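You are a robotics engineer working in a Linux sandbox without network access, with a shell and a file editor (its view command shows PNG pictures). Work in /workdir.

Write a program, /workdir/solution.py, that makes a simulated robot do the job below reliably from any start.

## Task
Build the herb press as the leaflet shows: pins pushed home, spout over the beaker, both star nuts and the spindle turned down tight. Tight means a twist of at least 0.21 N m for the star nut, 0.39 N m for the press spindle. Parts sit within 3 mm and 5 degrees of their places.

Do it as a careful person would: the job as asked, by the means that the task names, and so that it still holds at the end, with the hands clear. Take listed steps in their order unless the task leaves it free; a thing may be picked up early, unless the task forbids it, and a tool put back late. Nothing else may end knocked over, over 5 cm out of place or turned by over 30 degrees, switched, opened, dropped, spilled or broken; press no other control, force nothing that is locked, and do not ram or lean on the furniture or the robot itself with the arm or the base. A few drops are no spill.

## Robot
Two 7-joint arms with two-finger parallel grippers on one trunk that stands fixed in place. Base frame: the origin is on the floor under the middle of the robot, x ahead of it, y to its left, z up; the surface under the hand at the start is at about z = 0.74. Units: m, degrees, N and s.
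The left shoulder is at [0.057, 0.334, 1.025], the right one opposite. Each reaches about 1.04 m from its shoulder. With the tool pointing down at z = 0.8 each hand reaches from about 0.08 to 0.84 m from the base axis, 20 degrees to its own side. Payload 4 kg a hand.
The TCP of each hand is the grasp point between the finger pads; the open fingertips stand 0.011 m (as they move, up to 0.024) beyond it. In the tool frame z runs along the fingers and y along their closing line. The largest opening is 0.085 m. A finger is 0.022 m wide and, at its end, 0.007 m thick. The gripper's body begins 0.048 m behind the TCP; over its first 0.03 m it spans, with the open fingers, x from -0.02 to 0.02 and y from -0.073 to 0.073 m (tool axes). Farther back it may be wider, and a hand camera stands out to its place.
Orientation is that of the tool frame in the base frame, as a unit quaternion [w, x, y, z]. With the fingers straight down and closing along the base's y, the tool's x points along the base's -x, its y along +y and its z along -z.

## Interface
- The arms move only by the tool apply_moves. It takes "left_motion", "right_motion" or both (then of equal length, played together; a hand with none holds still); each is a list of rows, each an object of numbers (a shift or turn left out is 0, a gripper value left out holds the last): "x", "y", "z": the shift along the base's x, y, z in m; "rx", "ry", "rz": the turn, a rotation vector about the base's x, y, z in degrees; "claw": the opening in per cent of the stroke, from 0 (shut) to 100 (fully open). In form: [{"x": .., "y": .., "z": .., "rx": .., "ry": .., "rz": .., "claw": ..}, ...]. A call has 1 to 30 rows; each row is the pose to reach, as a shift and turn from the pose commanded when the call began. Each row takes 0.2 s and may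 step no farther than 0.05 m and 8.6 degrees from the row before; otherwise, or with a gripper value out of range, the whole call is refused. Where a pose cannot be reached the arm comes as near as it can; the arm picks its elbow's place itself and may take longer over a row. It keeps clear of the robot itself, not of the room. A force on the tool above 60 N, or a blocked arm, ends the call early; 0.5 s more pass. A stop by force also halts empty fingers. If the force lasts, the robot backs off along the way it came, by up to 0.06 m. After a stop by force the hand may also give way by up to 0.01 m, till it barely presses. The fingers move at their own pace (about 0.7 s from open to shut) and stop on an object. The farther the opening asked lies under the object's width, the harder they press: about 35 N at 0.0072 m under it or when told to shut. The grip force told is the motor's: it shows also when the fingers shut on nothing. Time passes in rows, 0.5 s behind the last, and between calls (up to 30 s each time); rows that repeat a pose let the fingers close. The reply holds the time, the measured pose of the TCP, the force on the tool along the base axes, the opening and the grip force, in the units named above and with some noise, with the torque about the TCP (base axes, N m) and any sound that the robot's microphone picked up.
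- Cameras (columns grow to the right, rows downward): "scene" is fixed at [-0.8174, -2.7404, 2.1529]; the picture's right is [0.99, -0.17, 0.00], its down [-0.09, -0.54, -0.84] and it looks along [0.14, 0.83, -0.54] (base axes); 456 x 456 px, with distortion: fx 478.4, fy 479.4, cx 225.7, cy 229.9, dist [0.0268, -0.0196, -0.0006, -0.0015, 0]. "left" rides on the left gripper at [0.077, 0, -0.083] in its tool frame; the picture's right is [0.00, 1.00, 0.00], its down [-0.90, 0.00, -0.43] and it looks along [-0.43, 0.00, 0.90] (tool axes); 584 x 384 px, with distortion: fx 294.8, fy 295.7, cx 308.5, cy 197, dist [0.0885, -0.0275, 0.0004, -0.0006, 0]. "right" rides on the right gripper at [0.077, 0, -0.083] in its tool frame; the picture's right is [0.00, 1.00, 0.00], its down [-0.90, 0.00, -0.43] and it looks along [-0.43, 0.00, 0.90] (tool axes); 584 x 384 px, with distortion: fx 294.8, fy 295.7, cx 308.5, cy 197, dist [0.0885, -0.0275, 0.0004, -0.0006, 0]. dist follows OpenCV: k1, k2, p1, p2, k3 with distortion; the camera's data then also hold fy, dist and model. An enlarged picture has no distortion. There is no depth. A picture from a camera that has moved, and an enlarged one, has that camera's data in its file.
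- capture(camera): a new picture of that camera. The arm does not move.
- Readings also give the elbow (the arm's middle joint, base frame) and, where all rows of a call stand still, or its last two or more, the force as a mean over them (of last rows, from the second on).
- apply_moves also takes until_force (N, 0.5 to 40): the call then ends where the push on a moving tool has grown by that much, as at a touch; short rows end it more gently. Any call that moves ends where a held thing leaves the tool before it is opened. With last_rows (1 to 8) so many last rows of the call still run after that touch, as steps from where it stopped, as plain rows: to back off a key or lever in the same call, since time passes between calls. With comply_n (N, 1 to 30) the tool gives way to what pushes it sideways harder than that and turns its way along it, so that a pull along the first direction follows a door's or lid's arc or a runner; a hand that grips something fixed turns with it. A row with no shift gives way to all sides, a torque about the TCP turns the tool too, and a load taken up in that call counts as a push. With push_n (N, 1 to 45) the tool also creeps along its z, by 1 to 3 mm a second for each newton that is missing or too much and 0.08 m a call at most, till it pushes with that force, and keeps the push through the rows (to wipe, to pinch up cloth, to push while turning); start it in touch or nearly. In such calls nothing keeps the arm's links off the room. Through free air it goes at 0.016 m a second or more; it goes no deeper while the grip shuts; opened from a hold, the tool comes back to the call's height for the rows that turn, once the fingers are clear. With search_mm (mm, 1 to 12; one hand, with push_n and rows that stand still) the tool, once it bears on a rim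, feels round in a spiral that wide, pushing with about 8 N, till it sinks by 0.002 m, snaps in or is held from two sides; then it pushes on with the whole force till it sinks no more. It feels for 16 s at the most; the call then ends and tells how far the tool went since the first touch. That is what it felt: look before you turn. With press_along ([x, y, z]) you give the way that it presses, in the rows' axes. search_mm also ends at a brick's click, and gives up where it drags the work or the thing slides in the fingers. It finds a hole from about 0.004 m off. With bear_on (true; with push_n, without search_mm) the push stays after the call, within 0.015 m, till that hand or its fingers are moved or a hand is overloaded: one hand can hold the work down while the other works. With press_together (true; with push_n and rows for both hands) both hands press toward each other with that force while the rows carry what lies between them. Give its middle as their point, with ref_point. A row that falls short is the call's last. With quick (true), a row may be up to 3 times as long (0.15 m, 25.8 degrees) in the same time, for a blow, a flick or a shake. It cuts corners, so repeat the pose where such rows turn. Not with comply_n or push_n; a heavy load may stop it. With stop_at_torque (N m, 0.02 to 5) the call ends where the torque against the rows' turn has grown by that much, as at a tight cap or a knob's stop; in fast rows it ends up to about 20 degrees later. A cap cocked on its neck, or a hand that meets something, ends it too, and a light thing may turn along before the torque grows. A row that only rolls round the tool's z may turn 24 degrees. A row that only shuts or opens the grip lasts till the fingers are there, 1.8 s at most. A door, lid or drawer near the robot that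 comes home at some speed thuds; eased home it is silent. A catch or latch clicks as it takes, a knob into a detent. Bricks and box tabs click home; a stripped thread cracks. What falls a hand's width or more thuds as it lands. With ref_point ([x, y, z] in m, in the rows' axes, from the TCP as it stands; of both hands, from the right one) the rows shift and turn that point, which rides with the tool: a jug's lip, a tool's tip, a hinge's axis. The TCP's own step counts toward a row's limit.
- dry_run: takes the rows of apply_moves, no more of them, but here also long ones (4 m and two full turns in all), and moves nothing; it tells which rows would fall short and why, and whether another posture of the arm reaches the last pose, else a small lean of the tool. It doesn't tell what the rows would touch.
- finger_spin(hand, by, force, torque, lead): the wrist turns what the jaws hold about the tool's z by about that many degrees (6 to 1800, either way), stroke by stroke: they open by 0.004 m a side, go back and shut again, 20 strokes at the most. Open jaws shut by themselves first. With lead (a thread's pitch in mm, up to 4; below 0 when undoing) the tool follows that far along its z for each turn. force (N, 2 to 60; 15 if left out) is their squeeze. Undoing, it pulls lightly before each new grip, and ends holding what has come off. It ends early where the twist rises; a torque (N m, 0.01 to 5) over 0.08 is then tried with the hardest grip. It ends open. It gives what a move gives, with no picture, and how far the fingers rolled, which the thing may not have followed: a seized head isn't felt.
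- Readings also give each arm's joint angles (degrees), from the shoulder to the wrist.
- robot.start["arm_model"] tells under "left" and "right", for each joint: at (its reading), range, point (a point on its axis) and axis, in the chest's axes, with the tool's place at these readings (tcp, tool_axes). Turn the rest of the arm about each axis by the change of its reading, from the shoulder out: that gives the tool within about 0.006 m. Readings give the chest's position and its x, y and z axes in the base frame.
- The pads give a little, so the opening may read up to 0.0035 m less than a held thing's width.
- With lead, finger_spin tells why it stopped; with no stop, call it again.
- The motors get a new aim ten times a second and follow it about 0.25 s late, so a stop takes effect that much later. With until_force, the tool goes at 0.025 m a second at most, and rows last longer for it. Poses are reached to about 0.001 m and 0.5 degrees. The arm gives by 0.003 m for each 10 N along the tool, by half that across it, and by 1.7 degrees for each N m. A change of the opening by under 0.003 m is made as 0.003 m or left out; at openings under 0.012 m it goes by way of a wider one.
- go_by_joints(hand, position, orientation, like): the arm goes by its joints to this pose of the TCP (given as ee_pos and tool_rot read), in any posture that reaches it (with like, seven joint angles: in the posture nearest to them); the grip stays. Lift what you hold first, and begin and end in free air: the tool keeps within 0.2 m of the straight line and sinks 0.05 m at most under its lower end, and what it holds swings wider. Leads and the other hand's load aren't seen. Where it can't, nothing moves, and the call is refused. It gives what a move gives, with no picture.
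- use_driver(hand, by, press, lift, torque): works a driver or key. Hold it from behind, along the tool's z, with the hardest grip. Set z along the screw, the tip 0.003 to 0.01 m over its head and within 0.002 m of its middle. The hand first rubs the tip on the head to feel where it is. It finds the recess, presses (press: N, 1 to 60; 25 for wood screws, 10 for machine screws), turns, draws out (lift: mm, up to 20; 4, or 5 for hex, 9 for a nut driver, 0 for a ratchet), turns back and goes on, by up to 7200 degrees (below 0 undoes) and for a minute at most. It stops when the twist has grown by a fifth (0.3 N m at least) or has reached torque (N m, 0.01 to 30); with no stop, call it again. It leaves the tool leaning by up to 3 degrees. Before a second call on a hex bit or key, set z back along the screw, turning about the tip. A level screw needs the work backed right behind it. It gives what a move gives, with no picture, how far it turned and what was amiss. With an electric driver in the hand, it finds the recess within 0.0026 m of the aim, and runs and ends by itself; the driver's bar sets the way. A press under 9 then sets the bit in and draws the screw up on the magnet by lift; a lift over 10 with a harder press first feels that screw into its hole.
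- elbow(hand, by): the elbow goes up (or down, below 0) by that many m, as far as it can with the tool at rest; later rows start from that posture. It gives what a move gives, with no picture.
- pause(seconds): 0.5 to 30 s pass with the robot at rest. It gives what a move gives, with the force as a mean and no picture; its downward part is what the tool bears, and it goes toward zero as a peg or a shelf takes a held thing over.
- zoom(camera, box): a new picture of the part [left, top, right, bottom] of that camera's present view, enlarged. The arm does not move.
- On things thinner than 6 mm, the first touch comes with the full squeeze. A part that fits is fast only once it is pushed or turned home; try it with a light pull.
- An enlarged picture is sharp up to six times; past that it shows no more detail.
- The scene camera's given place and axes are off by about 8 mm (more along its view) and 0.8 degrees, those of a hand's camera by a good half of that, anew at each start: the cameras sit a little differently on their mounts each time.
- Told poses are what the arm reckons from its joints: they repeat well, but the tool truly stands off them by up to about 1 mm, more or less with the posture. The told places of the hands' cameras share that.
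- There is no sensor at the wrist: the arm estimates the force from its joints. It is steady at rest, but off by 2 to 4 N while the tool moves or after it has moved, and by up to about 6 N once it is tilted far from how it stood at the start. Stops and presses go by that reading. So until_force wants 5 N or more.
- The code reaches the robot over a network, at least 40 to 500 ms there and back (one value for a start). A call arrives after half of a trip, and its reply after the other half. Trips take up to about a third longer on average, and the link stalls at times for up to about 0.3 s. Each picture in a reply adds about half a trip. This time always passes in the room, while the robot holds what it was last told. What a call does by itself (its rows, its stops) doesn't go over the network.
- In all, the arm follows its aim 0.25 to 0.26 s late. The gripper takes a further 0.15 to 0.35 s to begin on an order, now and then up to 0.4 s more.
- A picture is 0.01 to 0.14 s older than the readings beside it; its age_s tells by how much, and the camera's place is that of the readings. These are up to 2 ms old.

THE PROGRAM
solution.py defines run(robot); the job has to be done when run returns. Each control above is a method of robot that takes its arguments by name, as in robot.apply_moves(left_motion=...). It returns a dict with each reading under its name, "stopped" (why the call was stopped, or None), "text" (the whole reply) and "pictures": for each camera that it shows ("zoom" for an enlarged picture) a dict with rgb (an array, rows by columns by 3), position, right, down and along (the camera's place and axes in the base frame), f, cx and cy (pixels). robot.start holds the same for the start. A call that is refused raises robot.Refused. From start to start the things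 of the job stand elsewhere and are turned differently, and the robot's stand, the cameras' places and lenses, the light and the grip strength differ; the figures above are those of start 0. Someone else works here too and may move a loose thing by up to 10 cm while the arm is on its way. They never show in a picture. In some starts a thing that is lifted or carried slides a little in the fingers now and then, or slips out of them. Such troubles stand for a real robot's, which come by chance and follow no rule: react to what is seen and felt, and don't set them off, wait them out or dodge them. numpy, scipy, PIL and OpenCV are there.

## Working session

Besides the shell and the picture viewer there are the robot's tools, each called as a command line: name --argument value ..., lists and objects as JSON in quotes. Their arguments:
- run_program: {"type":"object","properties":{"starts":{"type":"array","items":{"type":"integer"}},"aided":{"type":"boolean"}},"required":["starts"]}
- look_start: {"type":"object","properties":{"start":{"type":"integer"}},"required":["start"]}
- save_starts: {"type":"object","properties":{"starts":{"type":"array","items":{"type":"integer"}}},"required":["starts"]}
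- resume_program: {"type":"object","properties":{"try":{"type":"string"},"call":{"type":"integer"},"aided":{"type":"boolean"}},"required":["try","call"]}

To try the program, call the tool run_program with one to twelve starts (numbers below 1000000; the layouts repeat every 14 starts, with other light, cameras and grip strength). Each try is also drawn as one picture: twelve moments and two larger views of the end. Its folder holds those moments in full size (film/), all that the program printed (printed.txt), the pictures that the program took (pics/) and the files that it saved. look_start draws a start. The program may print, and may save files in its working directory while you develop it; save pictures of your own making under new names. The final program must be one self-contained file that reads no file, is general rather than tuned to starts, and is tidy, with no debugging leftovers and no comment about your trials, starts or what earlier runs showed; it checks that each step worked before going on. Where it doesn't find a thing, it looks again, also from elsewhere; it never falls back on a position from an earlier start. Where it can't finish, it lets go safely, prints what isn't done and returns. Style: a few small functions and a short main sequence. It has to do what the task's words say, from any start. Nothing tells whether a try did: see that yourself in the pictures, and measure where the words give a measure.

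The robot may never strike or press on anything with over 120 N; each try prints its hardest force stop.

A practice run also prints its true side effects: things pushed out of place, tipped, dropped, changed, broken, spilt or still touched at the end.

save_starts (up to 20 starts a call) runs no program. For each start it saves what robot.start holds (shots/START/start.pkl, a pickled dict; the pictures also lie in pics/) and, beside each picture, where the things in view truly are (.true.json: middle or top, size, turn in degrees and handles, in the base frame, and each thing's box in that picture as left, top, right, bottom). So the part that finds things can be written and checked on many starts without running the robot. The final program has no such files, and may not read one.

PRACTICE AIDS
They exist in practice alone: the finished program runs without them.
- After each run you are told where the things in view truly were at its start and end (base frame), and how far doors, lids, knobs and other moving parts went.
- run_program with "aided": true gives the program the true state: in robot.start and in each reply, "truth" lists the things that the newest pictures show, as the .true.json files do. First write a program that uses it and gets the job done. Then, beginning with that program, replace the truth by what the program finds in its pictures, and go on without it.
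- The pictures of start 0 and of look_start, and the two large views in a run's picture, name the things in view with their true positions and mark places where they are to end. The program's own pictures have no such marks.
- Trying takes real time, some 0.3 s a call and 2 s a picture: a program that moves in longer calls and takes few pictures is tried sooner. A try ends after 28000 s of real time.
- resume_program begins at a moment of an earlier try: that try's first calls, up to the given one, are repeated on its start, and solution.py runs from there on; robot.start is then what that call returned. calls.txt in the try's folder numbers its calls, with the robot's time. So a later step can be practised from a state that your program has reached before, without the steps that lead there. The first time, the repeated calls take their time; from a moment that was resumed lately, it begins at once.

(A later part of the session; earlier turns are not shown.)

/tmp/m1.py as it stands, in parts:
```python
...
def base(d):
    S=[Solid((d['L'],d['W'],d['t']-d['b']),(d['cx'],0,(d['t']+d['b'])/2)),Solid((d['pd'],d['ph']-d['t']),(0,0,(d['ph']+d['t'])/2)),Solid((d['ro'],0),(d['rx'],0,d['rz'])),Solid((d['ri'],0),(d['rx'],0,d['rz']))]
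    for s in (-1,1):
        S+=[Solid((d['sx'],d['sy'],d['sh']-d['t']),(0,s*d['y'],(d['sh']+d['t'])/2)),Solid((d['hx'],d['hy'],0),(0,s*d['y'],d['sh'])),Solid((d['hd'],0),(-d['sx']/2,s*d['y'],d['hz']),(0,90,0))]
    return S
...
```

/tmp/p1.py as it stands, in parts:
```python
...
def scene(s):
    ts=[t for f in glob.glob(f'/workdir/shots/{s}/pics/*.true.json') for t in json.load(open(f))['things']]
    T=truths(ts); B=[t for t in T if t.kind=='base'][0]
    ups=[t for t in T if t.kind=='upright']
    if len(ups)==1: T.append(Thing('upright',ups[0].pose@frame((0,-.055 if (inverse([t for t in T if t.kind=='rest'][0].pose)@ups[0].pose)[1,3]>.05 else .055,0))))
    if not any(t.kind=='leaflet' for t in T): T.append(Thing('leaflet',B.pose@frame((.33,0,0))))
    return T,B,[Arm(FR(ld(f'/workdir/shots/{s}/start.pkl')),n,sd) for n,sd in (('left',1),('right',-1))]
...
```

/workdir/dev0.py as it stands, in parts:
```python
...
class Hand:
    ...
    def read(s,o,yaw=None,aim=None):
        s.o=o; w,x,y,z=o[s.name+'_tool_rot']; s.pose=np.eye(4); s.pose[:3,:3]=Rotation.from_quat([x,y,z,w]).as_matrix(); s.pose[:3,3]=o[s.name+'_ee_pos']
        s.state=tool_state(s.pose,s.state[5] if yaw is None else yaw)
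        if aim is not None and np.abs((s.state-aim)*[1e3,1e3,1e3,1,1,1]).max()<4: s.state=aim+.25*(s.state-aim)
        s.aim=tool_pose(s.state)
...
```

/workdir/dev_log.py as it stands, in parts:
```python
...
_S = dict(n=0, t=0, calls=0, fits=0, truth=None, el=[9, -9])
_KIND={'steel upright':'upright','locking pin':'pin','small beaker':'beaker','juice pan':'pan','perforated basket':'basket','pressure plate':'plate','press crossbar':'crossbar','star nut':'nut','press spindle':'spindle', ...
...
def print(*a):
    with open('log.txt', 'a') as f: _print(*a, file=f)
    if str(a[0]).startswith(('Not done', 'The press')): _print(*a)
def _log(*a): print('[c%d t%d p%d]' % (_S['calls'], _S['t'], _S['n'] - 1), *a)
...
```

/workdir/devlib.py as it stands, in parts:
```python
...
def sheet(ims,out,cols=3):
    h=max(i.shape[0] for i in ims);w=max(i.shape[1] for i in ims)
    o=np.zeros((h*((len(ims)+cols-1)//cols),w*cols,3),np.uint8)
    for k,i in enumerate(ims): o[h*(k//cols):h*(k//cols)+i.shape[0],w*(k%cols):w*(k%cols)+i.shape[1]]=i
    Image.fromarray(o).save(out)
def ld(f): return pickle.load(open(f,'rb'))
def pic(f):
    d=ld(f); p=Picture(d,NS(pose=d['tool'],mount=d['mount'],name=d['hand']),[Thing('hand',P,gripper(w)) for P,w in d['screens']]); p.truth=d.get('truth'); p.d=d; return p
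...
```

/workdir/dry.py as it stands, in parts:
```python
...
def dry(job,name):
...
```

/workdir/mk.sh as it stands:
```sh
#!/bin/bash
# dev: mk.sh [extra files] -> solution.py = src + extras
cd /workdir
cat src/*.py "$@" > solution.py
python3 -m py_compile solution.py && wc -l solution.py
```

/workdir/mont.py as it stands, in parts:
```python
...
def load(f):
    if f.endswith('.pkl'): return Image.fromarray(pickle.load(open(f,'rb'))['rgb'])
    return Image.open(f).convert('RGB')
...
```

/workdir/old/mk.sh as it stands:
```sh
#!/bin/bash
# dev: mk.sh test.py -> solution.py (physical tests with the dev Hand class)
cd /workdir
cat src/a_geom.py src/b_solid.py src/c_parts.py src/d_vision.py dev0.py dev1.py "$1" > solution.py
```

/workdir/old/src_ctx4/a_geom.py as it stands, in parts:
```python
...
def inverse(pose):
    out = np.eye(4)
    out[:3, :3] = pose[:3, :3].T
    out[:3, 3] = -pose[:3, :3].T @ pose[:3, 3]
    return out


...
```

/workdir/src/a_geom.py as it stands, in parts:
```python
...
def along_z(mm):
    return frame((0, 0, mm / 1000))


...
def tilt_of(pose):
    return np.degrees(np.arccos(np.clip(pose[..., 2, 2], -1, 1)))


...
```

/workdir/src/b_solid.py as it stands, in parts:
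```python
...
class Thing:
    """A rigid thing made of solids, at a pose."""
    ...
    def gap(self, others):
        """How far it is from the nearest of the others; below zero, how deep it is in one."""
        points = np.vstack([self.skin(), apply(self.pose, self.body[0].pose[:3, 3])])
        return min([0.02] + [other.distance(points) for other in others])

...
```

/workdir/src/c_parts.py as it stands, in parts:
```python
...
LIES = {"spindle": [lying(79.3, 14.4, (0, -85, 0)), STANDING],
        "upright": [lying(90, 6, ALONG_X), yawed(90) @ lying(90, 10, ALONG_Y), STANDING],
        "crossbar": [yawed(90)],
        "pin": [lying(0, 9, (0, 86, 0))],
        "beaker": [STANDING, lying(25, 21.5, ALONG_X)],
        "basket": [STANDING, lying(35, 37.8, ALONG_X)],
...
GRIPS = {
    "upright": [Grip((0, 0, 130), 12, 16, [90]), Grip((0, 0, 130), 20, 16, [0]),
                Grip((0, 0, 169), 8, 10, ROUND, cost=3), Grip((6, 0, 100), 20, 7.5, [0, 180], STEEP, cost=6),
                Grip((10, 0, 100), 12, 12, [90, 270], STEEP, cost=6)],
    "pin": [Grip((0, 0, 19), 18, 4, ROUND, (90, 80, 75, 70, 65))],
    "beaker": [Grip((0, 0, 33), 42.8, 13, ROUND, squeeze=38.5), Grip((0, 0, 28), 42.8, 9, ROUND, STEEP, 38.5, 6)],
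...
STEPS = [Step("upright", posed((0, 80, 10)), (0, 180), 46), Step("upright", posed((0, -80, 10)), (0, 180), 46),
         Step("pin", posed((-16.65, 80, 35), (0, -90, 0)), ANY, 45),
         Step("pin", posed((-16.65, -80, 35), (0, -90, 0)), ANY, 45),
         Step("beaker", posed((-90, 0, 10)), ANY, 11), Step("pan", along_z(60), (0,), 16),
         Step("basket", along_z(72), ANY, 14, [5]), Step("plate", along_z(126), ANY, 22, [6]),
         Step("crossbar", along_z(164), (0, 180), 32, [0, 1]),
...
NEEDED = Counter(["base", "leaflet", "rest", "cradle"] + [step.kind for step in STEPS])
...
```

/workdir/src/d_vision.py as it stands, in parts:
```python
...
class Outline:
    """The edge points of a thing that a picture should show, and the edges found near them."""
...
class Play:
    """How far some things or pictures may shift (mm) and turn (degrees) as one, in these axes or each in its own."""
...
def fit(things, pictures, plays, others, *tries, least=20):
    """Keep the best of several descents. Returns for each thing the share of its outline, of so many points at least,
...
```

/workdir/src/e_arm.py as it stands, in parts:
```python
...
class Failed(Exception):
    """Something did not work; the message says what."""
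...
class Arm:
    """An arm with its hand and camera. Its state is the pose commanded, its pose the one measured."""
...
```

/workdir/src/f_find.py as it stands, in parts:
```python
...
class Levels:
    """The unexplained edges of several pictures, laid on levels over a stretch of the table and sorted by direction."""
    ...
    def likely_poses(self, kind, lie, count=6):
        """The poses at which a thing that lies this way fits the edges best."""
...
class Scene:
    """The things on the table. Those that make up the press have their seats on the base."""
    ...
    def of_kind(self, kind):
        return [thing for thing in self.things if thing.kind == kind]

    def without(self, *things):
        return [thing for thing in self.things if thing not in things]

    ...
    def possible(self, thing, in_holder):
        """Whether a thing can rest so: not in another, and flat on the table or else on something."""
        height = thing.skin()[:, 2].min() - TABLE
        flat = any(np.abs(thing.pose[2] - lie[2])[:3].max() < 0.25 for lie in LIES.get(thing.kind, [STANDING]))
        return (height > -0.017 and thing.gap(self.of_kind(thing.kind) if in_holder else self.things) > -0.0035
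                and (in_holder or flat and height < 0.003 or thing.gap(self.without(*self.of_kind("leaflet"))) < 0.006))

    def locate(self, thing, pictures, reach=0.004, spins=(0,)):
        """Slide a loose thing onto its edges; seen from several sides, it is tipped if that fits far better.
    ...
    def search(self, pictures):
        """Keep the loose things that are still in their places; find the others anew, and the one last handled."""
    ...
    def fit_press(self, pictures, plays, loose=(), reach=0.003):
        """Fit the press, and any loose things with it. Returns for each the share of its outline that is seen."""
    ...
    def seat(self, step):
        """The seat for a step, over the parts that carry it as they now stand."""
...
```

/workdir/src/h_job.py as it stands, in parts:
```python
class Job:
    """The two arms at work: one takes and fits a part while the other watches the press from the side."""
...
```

```bash
cd /workdir
cat > t/drop2.py <<'E'

# ---- dev: every part falls once, somewhere on its way; the threads are not turned
import random as _random
_rng = _random.Random(); _done = set()
_hold = Arm.hold
def _hold2(arm, part, squeeze):
    _hold(arm, part, squeeze); key = len(_S['job'].scene.built)
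    _S['drop'] = 0 if key in _done or part.kind not in DROP_KINDS else _rng.choice((1, 2, 3, 3, 3, 4))
    if _S['drop']: _done.add(key)
Arm.hold = _hold2
_go3 = Arm.go
def _go4(arm, *goals, **k):
    if arm.load and _S.get('drop') and 'push_n' not in k and k.get('opening') is None:
        _S['drop'] -= 1
        if not _S['drop']:
            _go3(arm, arm.state + _rng.uniform(0.2, 1) * (goals[0] - arm.state), **k)
            load, arm.load = arm.load, None
            _log('DROP', load.kind, 'at', (load.place * 1000).round(), 'tilt %.0f' % tilt_of(load.pose), 'from', (arm.origin[:3, 3] * 1000).round())
            _go3(arm, *[arm.state] * 6, opening=arm.opening + 5); _go3(arm, *[arm.state] * 3, opening=0)
            if arm.opening > 3: _go3(arm, *[arm.state] * 6, opening=85)
            raise Failed('dropped')
    return _go3(arm, *goals, **k)
Arm.go = _go4
_init = Job.__init__
def _init2(job, robot): _init(job, robot); _S['job'] = job; _S['seen'] = []
Job.__init__ = _init2
_look2 = Arm.look
def _look3(arm, *a, **k):
    p = _look2(arm, *a, **k); _S['seen'] = _S['seen'][-7:] + [_S['last'].get('truth') or []]; return p
Arm.look = _look3
_search = Scene.search
def _search2(scene, pictures):
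    _search(scene, pictures)
    if scene.handled:
        kind = scene.handled.kind
        _log('TRUE', kind, sorted({(*(int(c * 1000) for c in t['centre']), round(t.get('tilt', 0))) for ts in _S['seen'] for t in ts if _KIND[t['name']] == kind}),
             'MINE', [(*(int(c * 1000) for c in t.centre), round(tilt_of(t.pose))) for t in scene.of_kind(kind)])
Scene.search = _search2
def tighten(job, step): pass
E
cat > t/cfg.py <<'E'

DROP_KINDS = set(GRIPS)
E
./mk.sh dev_log.py t/cfg.py t/drop2.py
```

```text
1472 solution.py
```

run_program --starts '[1,4,6,9]' --aided true

```text
start 1: the program ran to its end; ended at 2910 s after 1691 calls; force stops 0; side effects: none; picture: runs/039_start1/film.png
truly, at the start (base frame, m): steel upright middle [0.688, 0.497, 0.838], turned -85.0 degrees; locking pin middle [0.42, -0.259, 0.757], turned -83.0 degrees; locking pin middle [0.427, -0.315, 0.757], turned -83.0 degrees; small beaker middle [0.43, -0.119, 0.765], turned 168.0 degrees; juice pan middle [0.617, -0.112, 0.756], turned 180.0 degrees; perforated basket middle [0.754, -0.27, 0.775], turned -20.0 degrees; pressure plate middle [0.63, -0.339, 0.756], turned -98.0 degrees; press crossbar middle [0.405, 0.361, 0.748], turned -89.0 degrees; star nut middle [0.63, 0.253, 0.75], turned -46.0 degrees; star nut middle [0.416, 0.147, 0.75], turned 163.0 degrees; press spindle middle [0.533, 0.49, 0.751], turned 56.0 degrees; herb press base middle [0.566, 0.1, 0.774], turned -90.0 degrees; pin cradle middle [0.418, -0.289, 0.749], turned -83.0 degrees; drilled rest middle [0.696, 0.413, 0.76], turned -85.0 degrees
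truly, at the end (base frame, m): steel upright middle [0.599, 0.18, 0.841], turned -90.0 degrees; locking pin middle [0.587, 0.02, 0.774], turned -90.0 degrees; steel upright middle [0.598, 0.02, 0.841], turned 90.0 degrees; small beaker middle [0.508, 0.101, 0.776], turned -12.0 degrees; juice pan middle [0.582, 0.101, 0.816], turned -91.0 degrees; perforated basket middle [0.599, 0.101, 0.846], turned 28.0 degrees; pressure plate middle [0.598, 0.102, 0.882], turned 12.0 degrees; press crossbar middle [0.599, 0.101, 0.912], turned -90.0 degrees; star nut middle [0.599, 0.18, 0.937], turned -135.0 degrees; star nut middle [0.377, 0.27, 0.754], turned 6.0 degrees; press spindle middle [0.533, 0.491, 0.751], turned 56.0 degrees; pin cradle middle [0.418, -0.289, 0.749], turned -83.0 degrees; drilled rest middle [0.696, 0.413, 0.76], turned -85.0 degrees; herb press base middle [0.566, 0.1, 0.774], turned -90.0 degrees
Not done: nut, spindle

start 4: the program ran to its end; ended at 2214 s after 1284 calls; force stops 0; side effects: none; picture: runs/039_start4/film.png
truly, at the start (base frame, m): steel upright middle [0.603, 0.436, 0.838], turned -91.0 degrees; locking pin middle [0.455, -0.338, 0.757], turned -129.0 degrees; steel upright middle [0.602, 0.381, 0.838], turned -91.0 degrees; locking pin middle [0.42, -0.382, 0.757], turned -129.0 degrees; small beaker middle [0.316, -0.327, 0.765], turned -43.0 degrees; juice pan middle [0.582, -0.145, 0.756], turned -96.0 degrees; perforated basket middle [0.666, -0.309, 0.775], turned 104.0 degrees; pressure plate middle [0.556, -0.382, 0.756], turned 111.0 degrees; press crossbar middle [0.427, 0.38, 0.748], turned -82.0 degrees; star nut middle [0.377, 0.146, 0.75], turned -114.0 degrees; star nut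 middle [0.774, 0.303, 0.75], turned -104.0 degrees; press spindle middle [0.344, -0.014, 0.751], turned 69.0 degrees; herb press base middle [0.515, 0.05, 0.774], turned -90.0 degrees; drilled rest middle [0.602, 0.351, 0.76], turned -91.0 degrees; pin cradle middle [0.433, -0.357, 0.749], turned -128.0 degrees; leaflet middle [0.85, 0.02, 0.873], turned -87.0 degrees
truly, at the end (base frame, m): steel upright middle [0.548, 0.13, 0.841], turned -90.0 degrees; steel upright middle [0.548, -0.029, 0.841], turned 90.0 degrees; locking pin middle [0.537, -0.029, 0.774], turned -90.0 degrees; small beaker middle [0.458, 0.05, 0.776], turned 151.0 degrees; juice pan middle [0.469, 0.049, 0.819], turned -88.0 degrees; perforated basket middle [0.666, -0.309, 0.775], turned 104.0 degrees; pressure plate middle [0.556, -0.382, 0.756], turned 111.0 degrees; press crossbar middle [0.427, 0.38, 0.748], turned -82.0 degrees; star nut middle [0.377, 0.146, 0.75], turned -114.0 degrees; star nut middle [0.774, 0.303, 0.75], turned -104.0 degrees; press spindle middle [0.344, -0.014, 0.751], turned 69.0 degrees; drilled rest middle [0.602, 0.351, 0.76], turned -91.0 degrees; pin cradle middle [0.433, -0.357, 0.749], turned -128.0 degrees; herb press base middle [0.516, 0.05, 0.774], turned -90.0 degrees
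Not done: pan, basket, plate, crossbar, nut, nut, spindle

start 6: the program ran to its end; ended at 1265 s after 566 calls; force stops 0; side effects: none; picture: runs/039_start6/film.png
truly, at the start (base frame, m): steel upright middle [0.649, 0.308, 0.838], turned -83.0 degrees; locking pin middle [0.473, -0.368, 0.757], turned -83.0 degrees; steel upright middle [0.656, 0.254, 0.838], turned -83.0 degrees; locking pin middle [0.48, -0.424, 0.757], turned -83.0 degrees; small beaker middle [0.478, -0.209, 0.765], turned 112.0 degrees; juice pan middle [0.681, -0.294, 0.756], turned 124.0 degrees; perforated basket middle [0.702, -0.563, 0.775], turned -115.0 degrees; pressure plate middle [0.44, -0.112, 0.756], turned -146.0 degrees; press crossbar middle [0.442, 0.083, 0.748], turned 106.0 degrees; star nut middle [0.564, 0.255, 0.75], turned 95.0 degrees; press spindle middle [0.456, 0.288, 0.751], turned 47.0 degrees; pin cradle middle [0.471, -0.397, 0.749], turned -83.0 degrees; herb press base middle [0.616, -0.05, 0.774], turned -90.0 degrees; drilled rest middle [0.66, 0.224, 0.76], turned -83.0 degrees
truly, at the end (base frame, m): steel upright middle [0.762, 0.27, 0.748], turned 41.0 degrees; steel upright middle [0.656, 0.037, 0.807], turned -99.0 degrees; small beaker middle [0.478, -0.209, 0.765], turned 112.0 degrees; juice pan middle [0.681, -0.294, 0.756], turned 124.0 degrees; perforated basket middle [0.702, -0.563, 0.775], turned -115.0 degrees; pressure plate middle [0.44, -0.112, 0.756], turned -146.0 degrees; press crossbar middle [0.442, 0.083, 0.748], turned 106.0 degrees; star nut middle [0.564, 0.255, 0.75], turned 95.0 degrees; press spindle middle [0.456, 0.288, 0.751], turned 47.0 degrees; drilled rest middle [0.66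, 0.224, 0.76], turned -83.0 degrees; pin cradle middle [0.471, -0.397, 0.749], turned -83.0 degrees; herb press base middle [0.616, -0.05, 0.774], turned -90.0 degrees; leaflet middle [0.844, 0.04, 0.873], turned -84.0 degrees
Not done: upright, upright, pin, pin, beaker, pan, basket, plate, crossbar, nut, nut, spindle

start 9: the program ran to its end; ended at 1749 s after 990 calls; force stops 0; side effects: none; picture: runs/039_start9/film.png
truly, at the start (base frame, m): steel upright middle [0.606, 0.373, 0.838], turned -91.0 degrees; locking pin middle [0.4, -0.248, 0.757], turned -98.0 degrees; steel upright middle [0.605, 0.318, 0.838], turned -91.0 degrees; small beaker middle [0.67, -0.093, 0.765], turned -114.0 degrees; juice pan middle [0.619, -0.244, 0.756], turned -86.0 degrees; perforated basket middle [0.51, -0.463, 0.775], turned -171.0 degrees; pressure plate middle [0.36, -0.109, 0.756], turned 126.0 degrees; press crossbar middle [0.342, 0.171, 0.748], turned 80.0 degrees; star nut middle [0.419, 0.237, 0.75], turned -127.0 degrees; star nut middle [0.36, 0.037, 0.75], turned -175.0 degrees; press spindle middle [0.494, 0.355, 0.751], turned 91.0 degrees; herb press base middle [0.516, 0.0, 0.774], turned -90.0 degrees; pin cradle middle [0.391, -0.276, 0.749], turned -97.0 degrees; drilled rest middle [0.605, 0.288, 0.76], turned -91.0 degrees; leaflet middle [0.839, -0.008, 0.873], turned -92.0 degrees
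truly, at the end (base frame, m): steel upright middle [0.548, -0.08, 0.841], turned -90.0 degrees; locking pin middle [0.536, 0.08, 0.774], turned 90.0 degrees; steel upright middle [0.548, 0.081, 0.841], turned -90.0 degrees; locking pin middle [0.537, -0.08, 0.774], turned 90.0 degrees; small beaker middle [0.718, -0.111, 0.762], turned -179.0 degrees; juice pan middle [0.619, -0.244, 0.756], turned -86.0 degrees; perforated basket middle [0.51, -0.463, 0.775], turned -171.0 degrees; pressure plate middle [0.36, -0.109, 0.756], turned 126.0 degrees; press crossbar middle [0.342, 0.171, 0.748], turned 80.0 degrees; star nut middle [0.419, 0.237, 0.75], turned -127.0 degrees; star nut middle [0.36, 0.037, 0.75], turned -175.0 degrees; press spindle middle [0.494, 0.355, 0.751], turned 91.0 degrees; pin cradle middle [0.391, -0.276, 0.749], turned -97.0 degrees; drilled rest middle [0.605, 0.288, 0.76], turned -91.0 degrees; herb press base middle [0.516, 0.0, 0.774], turned -90.0 degrees
Not done: beaker, pan, basket, plate, crossbar, nut, nut, spindle
```

```bash
cd /workdir && for r in 039_start1 039_start4; do echo == $r; grep -E 'DROP|TRUE|Trouble|SLI|RELOC|SEATED|Not done|Error|SOUND|insert False' runs/$r/log.txt | grep -v 'Trouble: dropped' | cut -c1-200; done
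```

```text
== 039_start1
[c127 t213 p18] DROP upright at [693. 442. 774.] tilt 0 from [693. 442. 748.]
[c173 t280 p26] TRUE upright [(688, 497, 838, 0), (693, 443, 838, 0)] MINE [(688, 496, 838, 0), (693, 442, 838, 0)]
[c217 t350 p37] SEATED upright [ 0.5  0.7 -0.7  0.4 -0.3 -0. ] cpu 4
[c237 t377 p42] DROP upright at [664. 315. 853.] tilt 0 from [693. 442. 748.]
[c286 t448 p50] TRUE upright [(538, 250, 746, 90), (598, 180, 841, 0)] MINE [(597, 180, 839, 0), (539, 250, 746, 90)]
[c334 t536 p61] SEATED upright [ 0.3 -0.   1.2  0.1 -0.2  0.2] cpu 2
[c354 t569 p66] DROP pin at [461.   3. 834.] tilt 90 from [ 423. -316.  757.]
[c406 t656 p74] TRUE pin [(420, -259, 757, 90), (473, 0, 755, 102)] MINE [(419, -259, 757, 90), (472, 1, 752, 96)]
[c432 t711 p79] SLID pin [-0.9 -0.1 -0.9  0.   6.   0.1] t since lift 5
[c456 t747 p85] SEATED pin [  -0.6   -0.1    0.5   -0.6    0.5 -150.6] cpu 3
[c484 t789 p90] DROP pin at [ 464. -132.  835.] tilt 90 from [ 414. -260.  757.]
[c531 t857 p98] TRUE pin [(492, -206, 749, 90), (587, 180, 774, 90)] MINE [(587, 180, 774, 89), (492, -206, 748, 86)]
[c556 t908 p103] SLID pin [ 2.1 -0.  -0.   0.1 -3.8  0.3] t since lift 5
[c583 t947 p109] SEATED pin [  -0.8    0.2   -0.1   -1.6   -0.5 -179.7] cpu 2
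[c607 t986 p114] DROP beaker at [436. -92. 784.] tilt 0 from [ 427. -118.  740.]
[c656 t1059 p122] TRUE beaker [(428, -104, 765, 0)] MINE [(427, -103, 766, 0)]
[c702 t1135 p133] SEATED beaker [-0.9  0.4  0.7 -0.   0.4 16.7] cpu 7
[c721 t1171 p136] DROP pan at [ 618. -125.  780.] tilt 0 from [ 618. -126.  740.]
[c768 t1239 p144] TRUE pan [(632, -105, 756, 0)] MINE [(631, -106, 757, 0)]
[c820 t1344 p157] SEATED pan [ 0.4  0.1 -0.5  0.2  0.2 -0.4] cpu 6
[c842 t1383 p162] DROP basket at [ 669. -173.  965.] tilt 1 from [ 754. -270.  740.]
[c893 t1455 p170] TRUE basket [(677, -179, 775, 0)] MINE [(676, -179, 775, 0)]
[c938 t1542 p181] SEATED basket [  0.1   1.1  -0.3   0.6   0.5 -16.6] cpu 5
[c957 t1572 p186] DROP plate at [ 630. -340.  784.] tilt 0 from [ 629. -340.  740.]
[c1004 t1639 p194] TRUE plate [(630, -339, 756, 0)] MINE [(630, -338, 755, 0)]
[c1051 t1719 p205] SEATED plate [  0.2   1.3   0.5   0.1  -0.1 111. ] cpu 5
[c1084 t1772 p210] DROP crossbar at [466. 242. 860.] tilt 0 from [405. 362. 740.]
[c1132 t1842 p218] TRUE crossbar [(463, 240, 754, 23)] MINE [(462, 239, 753, 22)]
[c1179 t1920 p229] SEATED crossbar [ 0.6 -0.2  0.7 -0.1  0.1 -0.3] cpu 3
[c1199 t1951 p234] DROP nut at [475. 164. 866.] tilt 0 from [415. 147. 740.]
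[c1248 t2025 p242] TRUE nut [(417, 165, 750, 180), (632, 243, 750, 0)] MINE [(631, 243, 750, 0), (416, 165, 750, 180)]
[c1299 t2109 p255] SEATED nut [   0.1   -0.8    1.1   -0.9   -1.  -105. ] cpu 5
[c1322 t2174 p260] DROP nut at [418. 193. 804.] tilt 126 from [416. 166. 760.]
[c1373 t2250 p268] TRUE nut [(377, 270, 754, 65), (599, 180, 937, 0)] MINE [(598, 179, 938, 1), (377, 271, 750, 0)]
Trouble: the nut is not where it was.
[c1438 t2377 p277] TRUE nut [(377, 270, 754, 65), (599, 180, 937, 0)] MINE [(598, 179, 938, 1), (376, 269, 752, 170)]
Trouble: the nut is not where it was.
[c1490 t2481 p286] TRUE nut [(377, 270, 754, 65), (599, 180, 937, 0)] MINE [(598, 179, 938, 1), (377, 271, 749, 0)]
Trouble: the nut is not where it was.
[c1545 t2591 p295] TRUE nut [(377, 270, 754, 65), (599, 180, 937, 0)] MINE [(598, 179, 937, 1), (376, 269, 752, 170)]
Trouble: the nut is not where it was.
[c1608 t2720 p304] TRUE nut [(377, 270, 754, 65), (599, 180, 937, 0)] MINE [(598, 179, 938, 1), (377, 268, 752, 170)]
Trouble: the nut is not where it was.
[c1674 t2850 p313] TRUE nut [(377, 270, 754, 65), (599, 180, 937, 0)] MINE [(598, 179, 937, 1), (377, 267, 752, 170)]
Trouble: the nut is not where it was.
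Not done: nut, spindle
== 039_start4
[c133 t220 p20] DROP upright at [602. 382. 806.] tilt 0 from [602. 381. 748.]
[c183 t294 p28] TRUE upright [(603, 381, 838, 0), (603, 436, 838, 0)] MINE [(601, 436, 838, 0), (601, 381, 838, 0)]
[c221 t356 p35] SLIP upright at [545. 130. 808.] from [602. 381. 748.] w 0.0 t since lift 25
Trouble: the upright has slipped out of the fingers.
[c269 t426 p43] TRUE upright [(548, 213, 830, 0), (603, 436, 838, 0)] MINE [(601, 436, 838, 0), (611, 363, 790, 90)]
[c319 t522 p56] SEATED upright [ 0.3  0.3  0.1  0.2 -0.2  0.1] cpu 4
Trouble: no hand can take the upright as it lies.
[c364 t595 p64] TRUE upright [(493, 186, 754, 85), (548, 130, 841, 0)] MINE [(546, 130, 840, 0), (492, 188, 755, 90)]
[c392 t655 p69] SLID upright [ 3.  -0.5 -3.8  0.1  1.7  0.1] t since lift 5
[c398 t661 p71] DROP upright at [501. 271. 820.] tilt 88 from [540. 277. 756.]
[c446 t734 p79] TRUE upright [(455, 186, 754, 85), (548, 130, 841, 0)] MINE [(546, 130, 839, 0), (454, 188, 756, 90)]
Trouble: the upright is not where it was.
[c512 t846 p90] TRUE upright [(454, 187, 754, 85), (548, 130, 841, 0)] MINE [(546, 130, 839, 0), (454, 188, 756, 90)]
Trouble: the upright is not where it was.
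[c573 t958 p99] TRUE upright [(459, 257, 746, 90), (548, 130, 841, 0)] MINE [(546, 130, 839, 0), (458, 258, 746, 90)]
[c600 t1011 p104] SLID upright [-0.8  0.1  0.1 -0.1  1.4 -0.1] t since lift 5
[c629 t1048 p112] SEATED upright [ 0.1 -0.8 -0.1 -0.4  0.3 -1.3] cpu 2
[c657 t1090 p117] DROP pin at [ 425. -121.  803.] tilt 87 from [ 450. -333.  757.]
[c708 t1165 p125] TRUE pin [(420, -381, 757, 90), (435, -123, 749, 90)] MINE [(419, -381, 757, 90), (433, -122, 748, 86)]
[c735 t1214 p130] SLID pin [ 2.4  0.2 -0.1 -0.  -3.4 -0. ] t since lift 5
[c741 t1219 p132] SLID pin [-1.4 -0.1 -0.7  0.1  3.4  0.2] t since lift 10
[c759 t1249 p136] SEATED pin [  -0.9    0.3   -0.2   -3.1    0.3 -179.8] cpu 2
[c778 t1281 p139] DROP pin at [ 414. -377.  767.] tilt 90 from [ 415. -377.  757.]
[c827 t1356 p147] TRUE pin [(419, -380, 757, 90), (537, 130, 774, 90)] MINE [(535, 130, 774, 88), (417, -379, 757, 90)]
[c876 t1434 p158] SEATED pin [-1.  -0.  -0.2 -0.5  2.3 15.5] cpu 2
[c899 t1472 p163] DROP beaker at [ 315. -326.  785.] tilt 0 from [ 315. -325.  740.]
[c947 t1543 p171] TRUE beaker [(317, -334, 765, 0)] MINE [(316, -333, 766, 0)]
[c984 t1610 p178] SLID beaker [-1.7 -0.1  4.2 -0.2  2.5 -0. ] t since lift 18
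[c1004 t1632 p184] SEATED beaker [   0.7   -0.8    0.3    0.1   -0.5 -132.9] cpu 7
[c1029 t1676 p191] SLID pan [ 0.1 -0.5 -0.1 -1.1 -0.  -0.2] t since lift 17
[c1030 t1682 p191] DROP pan at [484.  50. 868.] tilt 1 from [ 600. -148.  740.]
[c1079 t1754 p199] TRUE pan [(469, 49, 819, 6)] MINE []
Trouble: no loose pan is seen.
[c1117 t1836 p207] TRUE pan [(469, 49, 819, 6)] MINE []
Trouble: no loose pan is seen.
[c1153 t1912 p215] TRUE pan [(469, 49, 819, 6)] MINE []
Trouble: no loose pan is seen.
[c1193 t1999 p223] TRUE pan [(469, 49, 819, 6)] MINE []
Trouble: no loose pan is seen.
[c1231 t2080 p231] TRUE pan [(469, 49, 819, 6)] MINE []
Trouble: no loose pan is seen.
[c1271 t2165 p239] TRUE pan [(469, 49, 819, 6)] MINE []
Trouble: no loose pan is seen.
Not done: pan, basket, plate, crossbar, nut, nut, spindle
```

```bash
cd /workdir && for r in 039_start6 039_start9; do echo == $r; grep -E 'DROP|TRUE|Trouble|SLI|RELOC|SEATED|Not done|Error|SOUND|insert False' runs/$r/log.txt | grep -v 'Trouble: dropped' | cut -c1-200; done
```

```text
== 039_start6
[c131 t274 p20] DROP upright at [651. 135. 823.] tilt 0 from [656. 253. 748.]
[c181 t365 p28] TRUE upright [(649, 308, 838, 0), (651, 135, 870, 0)] MINE [(648, 307, 838, 0), (382, 134, 752, 90)]
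Trouble: the upright cannot be brought to its place.
[c237 t483 p43] SLID upright [ 2.8  0.1 -2.5  0.1 -1.6  0.1] t since lift 59
[c284 t576 p51] TRUE upright [(648, 308, 838, 0), (655, 36, 807, 79)] MINE [(647, 307, 838, 0), (401, -61, 829, 13)]
Trouble: the upright is not where it was.
[c334 t699 p60] TRUE upright [(648, 308, 838, 0), (655, 36, 807, 79)] MINE [(647, 307, 838, 0), (381, 122, 750, 90)]
Trouble: the upright or the press is not where it should be.
[c425 t903 p81] TRUE upright [(656, 37, 807, 79), (762, 270, 748, 89)] MINE [(399, 61, 829, 13), (400, 405, 830, 13)]
Trouble: the upright is not where it was.
[c479 t1030 p90] TRUE upright [(656, 37, 807, 79), (762, 270, 748, 89)] MINE [(384, -8, 760, 100), (384, 415, 760, 100)]
Trouble: the upright is not where it was.
[c538 t1173 p99] TRUE upright [(656, 37, 807, 79), (762, 270, 748, 89)] MINE [(382, -102, 750, 90), (385, 197, 760, 100)]
Trouble: the upright is not where it was.
Not done: upright, upright, pin, pin, beaker, pan, basket, plate, crossbar, nut, nut, spindle
== 039_start9
[c127 t217 p18] DROP upright at [606. 318. 785.] tilt 0 from [606. 318. 748.]
[c176 t289 p26] TRUE upright [(606, 318, 838, 0), (606, 373, 838, 0)] MINE [(605, 373, 838, 0), (605, 318, 838, 0)]
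[c224 t365 p37] SEATED upright [-0.4 -0.6 -0.9 -0.4  0.2 -1.3] cpu 4
[c238 t387 p40] DROP upright at [606. 373. 776.] tilt 0 from [606. 373. 748.]
[c288 t464 p48] TRUE upright [(548, 80, 841, 0), (607, 373, 838, 0)] MINE [(547, 80, 839, 0), (606, 372, 838, 0)]
[c335 t541 p59] SEATED upright [ 0.3 -0.4  0.4 -0.3 -0.  -0.8] cpu 3
[c371 t596 p66] DROP pin at [446.  11. 788.] tilt 90 from [ 393. -246.  757.]
[c421 t671 p74] TRUE pin [(393, -303, 757, 90), (439, 33, 760, 91)] MINE [(392, -303, 757, 90), (437, 34, 758, 86)]
[c449 t729 p79] SLID pin [ 2.5  0.1 -0.8  0.  -4.3  0.2] t since lift 6
[c472 t761 p85] SEATED pin [  -0.7    0.5    0.6   -2.7    0.1 -179.6] cpu 3
[c503 t809 p92] DROP pin at [ 428. -195.  797.] tilt 90 from [ 386. -302.  757.]
[c552 t883 p100] TRUE pin [(440, -206, 749, 90), (536, 80, 774, 90)] MINE [(535, 80, 774, 88), (439, -206, 748, 86)]
[c578 t934 p105] SLID pin [ 0.3  0.1  2.6  0.1 -4.3  0.4] t since lift 6
[c603 t970 p111] SEATED pin [  -0.6   -0.    -0.2   -1.9   -0.4 -179.9] cpu 2
[c626 t1016 p116] DROP beaker at [612. -52. 924.] tilt 0 from [669. -93. 740.]
[c677 t1093 p124] TRUE beaker [(718, -111, 762, 90)] MINE [(456, 1, 776, 0)]
Trouble: the beaker is not where it was.
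[c739 t1216 p133] TRUE beaker [(718, -111, 762, 90)] MINE [(456, 1, 776, 0)]
Trouble: the beaker is not where it was.
[c791 t1324 p142] TRUE beaker [(718, -111, 762, 90)] MINE [(277, 343, 770, 10)]
Trouble: the beaker is not where it was.
[c848 t1437 p151] TRUE beaker [(718, -111, 762, 90)] MINE [(265, -67, 761, 90)]
Trouble: the beaker is not where it was.
[c905 t1557 p160] TRUE beaker [(718, -111, 762, 90)] MINE [(457, 0, 776, 0)]
Trouble: the beaker is not where it was.
[c965 t1677 p169] TRUE beaker [(718, -111, 762, 90)] MINE [(241, 125, 765, 90)]
Trouble: the beaker is not where it was.
Not done: beaker, pan, basket, plate, crossbar, nut, nut, spindle
```

```bash
cd /workdir && cat > /tmp/v.py <<'E'
exec(open('/workdir/devlib.py').read())
L=[('039_start9',(118,121,122)),('039_start4',(192,193,196)),('039_start6',(21,22,25)),('039_start1',(261,264,269))]
sheet([ld(f'runs/{r}/p{n:03d}.pkl')['rgb'] for r,ns in L for n in ns],'v/a.png',3)
E
python3 /tmp/v.py
```

```text
(no output)
```

View /workdir/v/a.png

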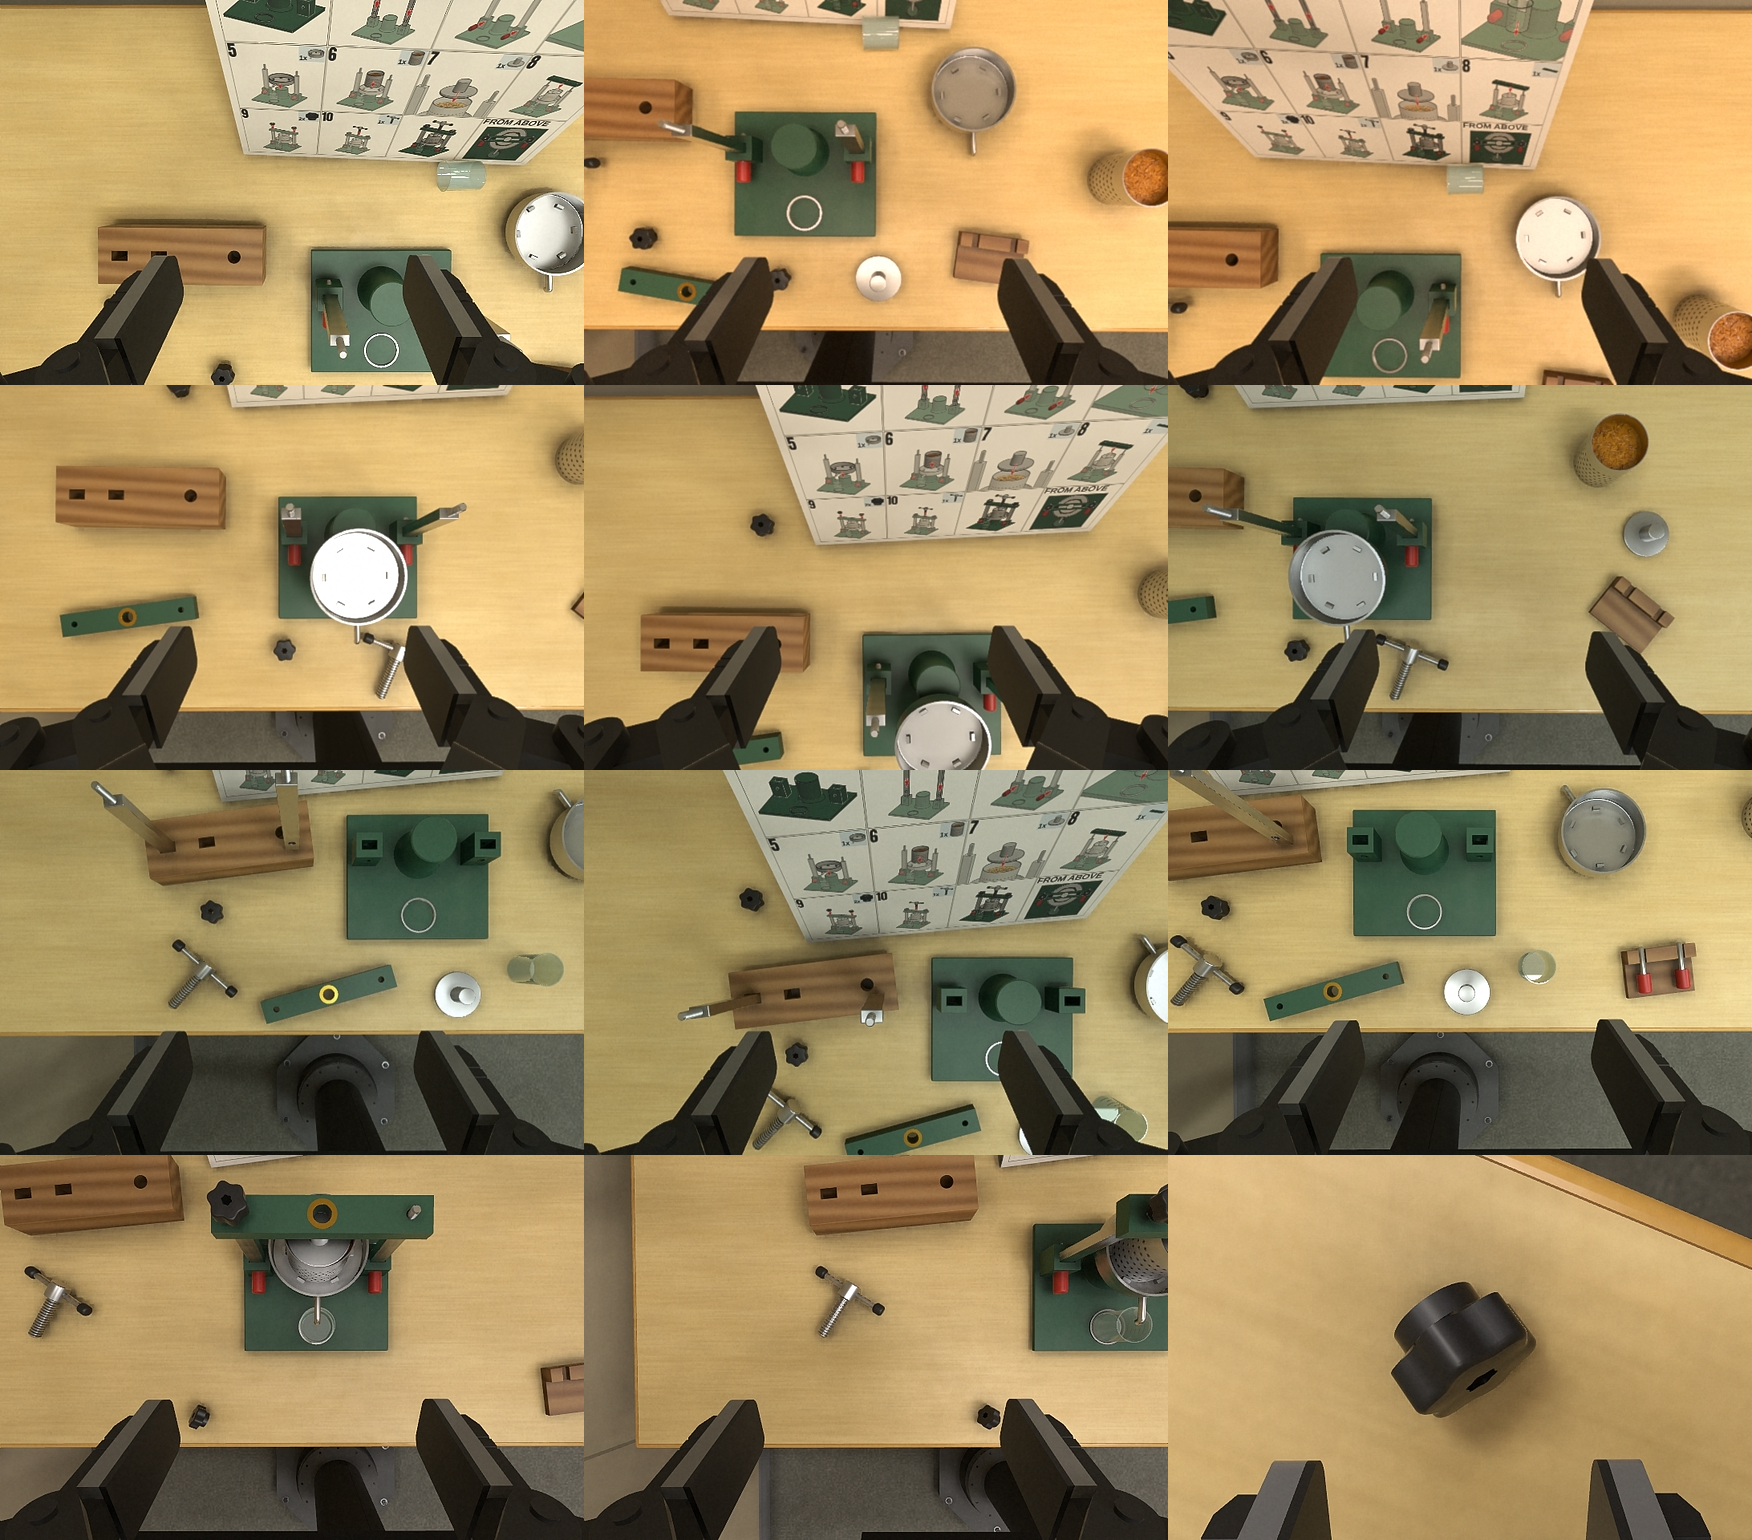

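```bash
cd /workdir && cat > fall.py <<'E'
"""dev: benchmark of the search after a drop. fall.py [RUN[:pic]]..."""
exec(open('/workdir/devlib.py').read())
import os,ast
np.set_printoptions(precision=2)
def cases(run):
    out=[]; built=0; new=False
    for l in open(f'/workdir/runs/{run}/log.txt'):
        if 'SEATED' in l: built+=1
        if ' DROP ' in l or ' SLIP ' in l: new=True
        if (m:=re.search(r'p(\d+)\] TRUE (\w+) (\[.*\]) MINE',l)) and new: out.append((run,int(m[1]),m[2],ast.literal_eval(m[3]),built)); new=False
    return out
def load(run,last,kind,built):
    P=[pic(f'/workdir/runs/{run}/p{n:03d}.pkl') for n in range(last-7,last+1)]
    for n in range(last-8,0,-1):
        if os.path.exists(f:=f'/workdir/runs/{run}/t{n:03d}.pkl'): d=ld(f); L=[(d['kind'],d['after'])]+d['others']; break
        if os.path.exists(f:=f'/workdir/runs/{run}/f{n:03d}.pkl'): d=ld(f); L=d['after'][::-1]+d['others']; break
    S=Scene(); T=[Thing(k,p) for k,p in L]; S.base.pose=[t for t in T if t.kind=='base'][0].pose; S.handled=T[0]; S.things+=[t for t in T if t.kind!='base']
    for st in STEPS[:built]:
        t=min((t for t in S.of_kind(st.kind) if t is not S.handled),key=lambda t:np.linalg.norm(t.place-S.seat(st)[:3,3])); S.built.append(t); S.seats[t]=inverse(S.base.pose)@t.pose
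    S.fit_press(P,[],reach=.01); return S,P
def check(run,last,kind,true,built):
    S,P=load(run,last,kind,built); old=list(S.things); t0=time.time(); S.search(P); dt=time.time()-t0; new=[t for t in S.things if t not in old]; txt=''
    for t in new:
        share=fit([t],P,[Play([t],[0]*6)],S.without(t),[0])[0]; txt+=' %s %s t%d s%.2f'%(t.kind,(t.centre*1000).round().astype(int),tilt_of(t.pose),share)
        if t.kind==kind:
            e=min(true,key=lambda e:np.linalg.norm(t.centre*1000-e[:3])); d=np.linalg.norm(t.centre*1000-e[:3]); a=abs(tilt_of(t.pose)-e[3])
            txt+=' err %.0f/%.0f%s'%(d,a,' BAD %s'%(true,) if d>6 or a>8 else '')
    miss=NEEDED-Counter(t.kind for t in S.things)
    print(f'{run}:{last}','%.0fs'%dt,txt,'MISSING %s %s'%(dict(miss),true) if miss else '',flush=True); return S,P
if __name__=='__main__':
    for a in sys.argv[1:]:
        run,*n=a.split(':')
        for c in cases(run):
            if not n or str(c[1]) in n: check(*c)
E
cat > /tmp/d.py <<'E'
exec(open('/workdir/fall.py').read().split("if __name__")[0])
for run,last in (('039_start9',124),('039_start6',28),('039_start4',43)):
    c=[c for c in cases(run) if c[1]==last][0]; S,P=load(run,last,c[2],c[4]); S.things.remove(S.handled); kind=c[2]; print(c)
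    L=Levels(P,.002,S.base.place+[.04,0,0],known=S.things)
    for lie in LIES[kind]+[along_z(40)]:
      for p in L.likely_poses(kind,lie,3):
        t=Thing(kind,p); a=S.possible(t,False); g=t.gap(S.things); s=S.locate(t,P,.0032); print('  ',(t.centre*1000).round(),round(tilt_of(p)),round(tilt_of(t.pose)),a,'%.1f'%(g*1000),'%.2f'%s,S.possible(t,False),[len(Outline(t,q,S.things).points) for q in P])
E
python3 /tmp/d.py
```

```text
('039_start9', 124, 'beaker', [(718, -111, 762, 90)], 4)
   [262.  -2. 767.] 0 0 True 20.0 0.35 True [89, 0, 0, 11, 92, 0, 0, 13]
   [253. 122. 767.] 0 0 True 20.0 0.41 True [89, 0, 0, 0, 0, 0, 0, 0]
   [ 502. -460.  767.] 0 0 False -26.0 0.00 False [0, 0, 0, 0, 0, 0, 0, 0]
   [635. 254. 762.] 90 90 False -19.6 0.46 False [35, 34, 31, 35, 34, 36, 0, 0]
   [602. 376. 762.] 90 90 False -19.6 0.92 False [11, 12, 13, 11, 0, 0, 0, 0]
   [600. 326. 762.] 90 90 False -19.6 0.82 False [11, 10, 13, 11, 0, 0, 0, 0]
   [277. 124. 807.] 0 0 False 20.0 0.43 False [97, 0, 0, 0, 0, 0, 0, 0]
   [277.  -7. 807.] 0 0 False 20.0 0.30 False [97, 0, 0, 0, 97, 0, 0, 5]
   [277. 306. 807.] 0 0 False 20.0 0.33 False [45, 0, 0, 97, 4, 0, 0, 0]
('039_start6', 28, 'upright', [(649, 308, 838, 0), (651, 135, 870, 0)], 0)
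   [636. 260. 746.] 90 90 False -12.0 0.66 False [6, 2, 13, 21, 0, 0, 0, 0]
   [388. 133. 746.] 90 90 True 2.2 0.39 True [69, 0, 0, 61, 64, 0, 0, 0]
   [388. 120. 746.] 90 90 True 2.8 0.38 True [69, 0, 0, 73, 63, 0, 0, 8]
   [383. 215. 750.] 90 90 True 6.5 0.59 True [60, 0, 0, 82, 81, 0, 0, 0]
   [388. 111. 750.] 90 90 True 4.7 0.54 True [63, 0, 0, 82, 71, 0, 0, 18]
   [387.  90. 750.] 90 90 True 4.3 0.49 True [69, 0, 0, 71, 80, 0, 0, 33]
   [662. 199. 830.] 0 0 False -19.7 0.42 False [54, 49, 60, 50, 14, 17, 0, 0]
   [687. 136. 830.] 0 0 False -19.7 0.41 False [17, 32, 14, 16, 14, 60, 0, 0]
   [639. 265. 830.] 0 0 False -19.7 0.28 False [60, 55, 51, 60, 5, 5, 0, 0]
   [673. 224. 870.] 0 0 True 0.0 0.51 True [48, 86, 94, 48, 38, 44, 0, 0]
   [662. 221. 870.] 0 0 True 0.0 0.46 True [51, 86, 93, 51, 39, 38, 0, 0]
   [676. 187. 870.] 0 0 True 0.0 0.45 True [46, 74, 56, 46, 44, 52, 0, 0]
('039_start4', 43, 'upright', [(548, 213, 830, 0), (603, 436, 838, 0)], 0)
   [623. 318. 746.] 90 90 False -12.0 0.54 False [17, 18, 0, 3, 17, 18, 0, 0]
   [594. 318. 746.] 90 90 False -12.0 0.60 False [18, 17, 0, 6, 18, 15, 0, 0]
   [574. 319. 746.] 90 90 False -12.0 0.54 False [17, 18, 0, 9, 17, 0, 0, 0]
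   [626. 326. 750.] 90 90 False -20.0 0.61 False [16, 15, 0, 0, 16, 16, 0, 0]
   [618. 363. 750.] 90 90 False -20.0 0.00 False [0, 0, 0, 0, 0, 0, 0, 0]
   [618. 351. 750.] 90 90 False -20.0 0.00 False [0, 0, 0, 0, 0, 0, 0, 0]
   [588. 318. 830.] 0 0 False -19.7 0.27 False [59, 0, 60, 51, 5, 5, 0, 0]
   [609. 356. 830.] 0 0 False -19.7 0.16 False [59, 39, 60, 51, 0, 0, 0, 0]
   [605. 339. 830.] 0 0 False -19.7 0.25 False [59, 7, 60, 51, 2, 2, 0, 0]
   [602. 382. 870.] 0 0 True 0.0 0.35 True [45, 31, 92, 70, 0, 0, 0, 0]
   [575. 338. 870.] 0 0 True 0.0 0.37 True [69, 0, 48, 71, 12, 11, 0, 0]
   [578. 364. 870.] 0 0 True 0.0 0.35 True [48, 0, 50, 67, 0, 0, 0, 0]
```

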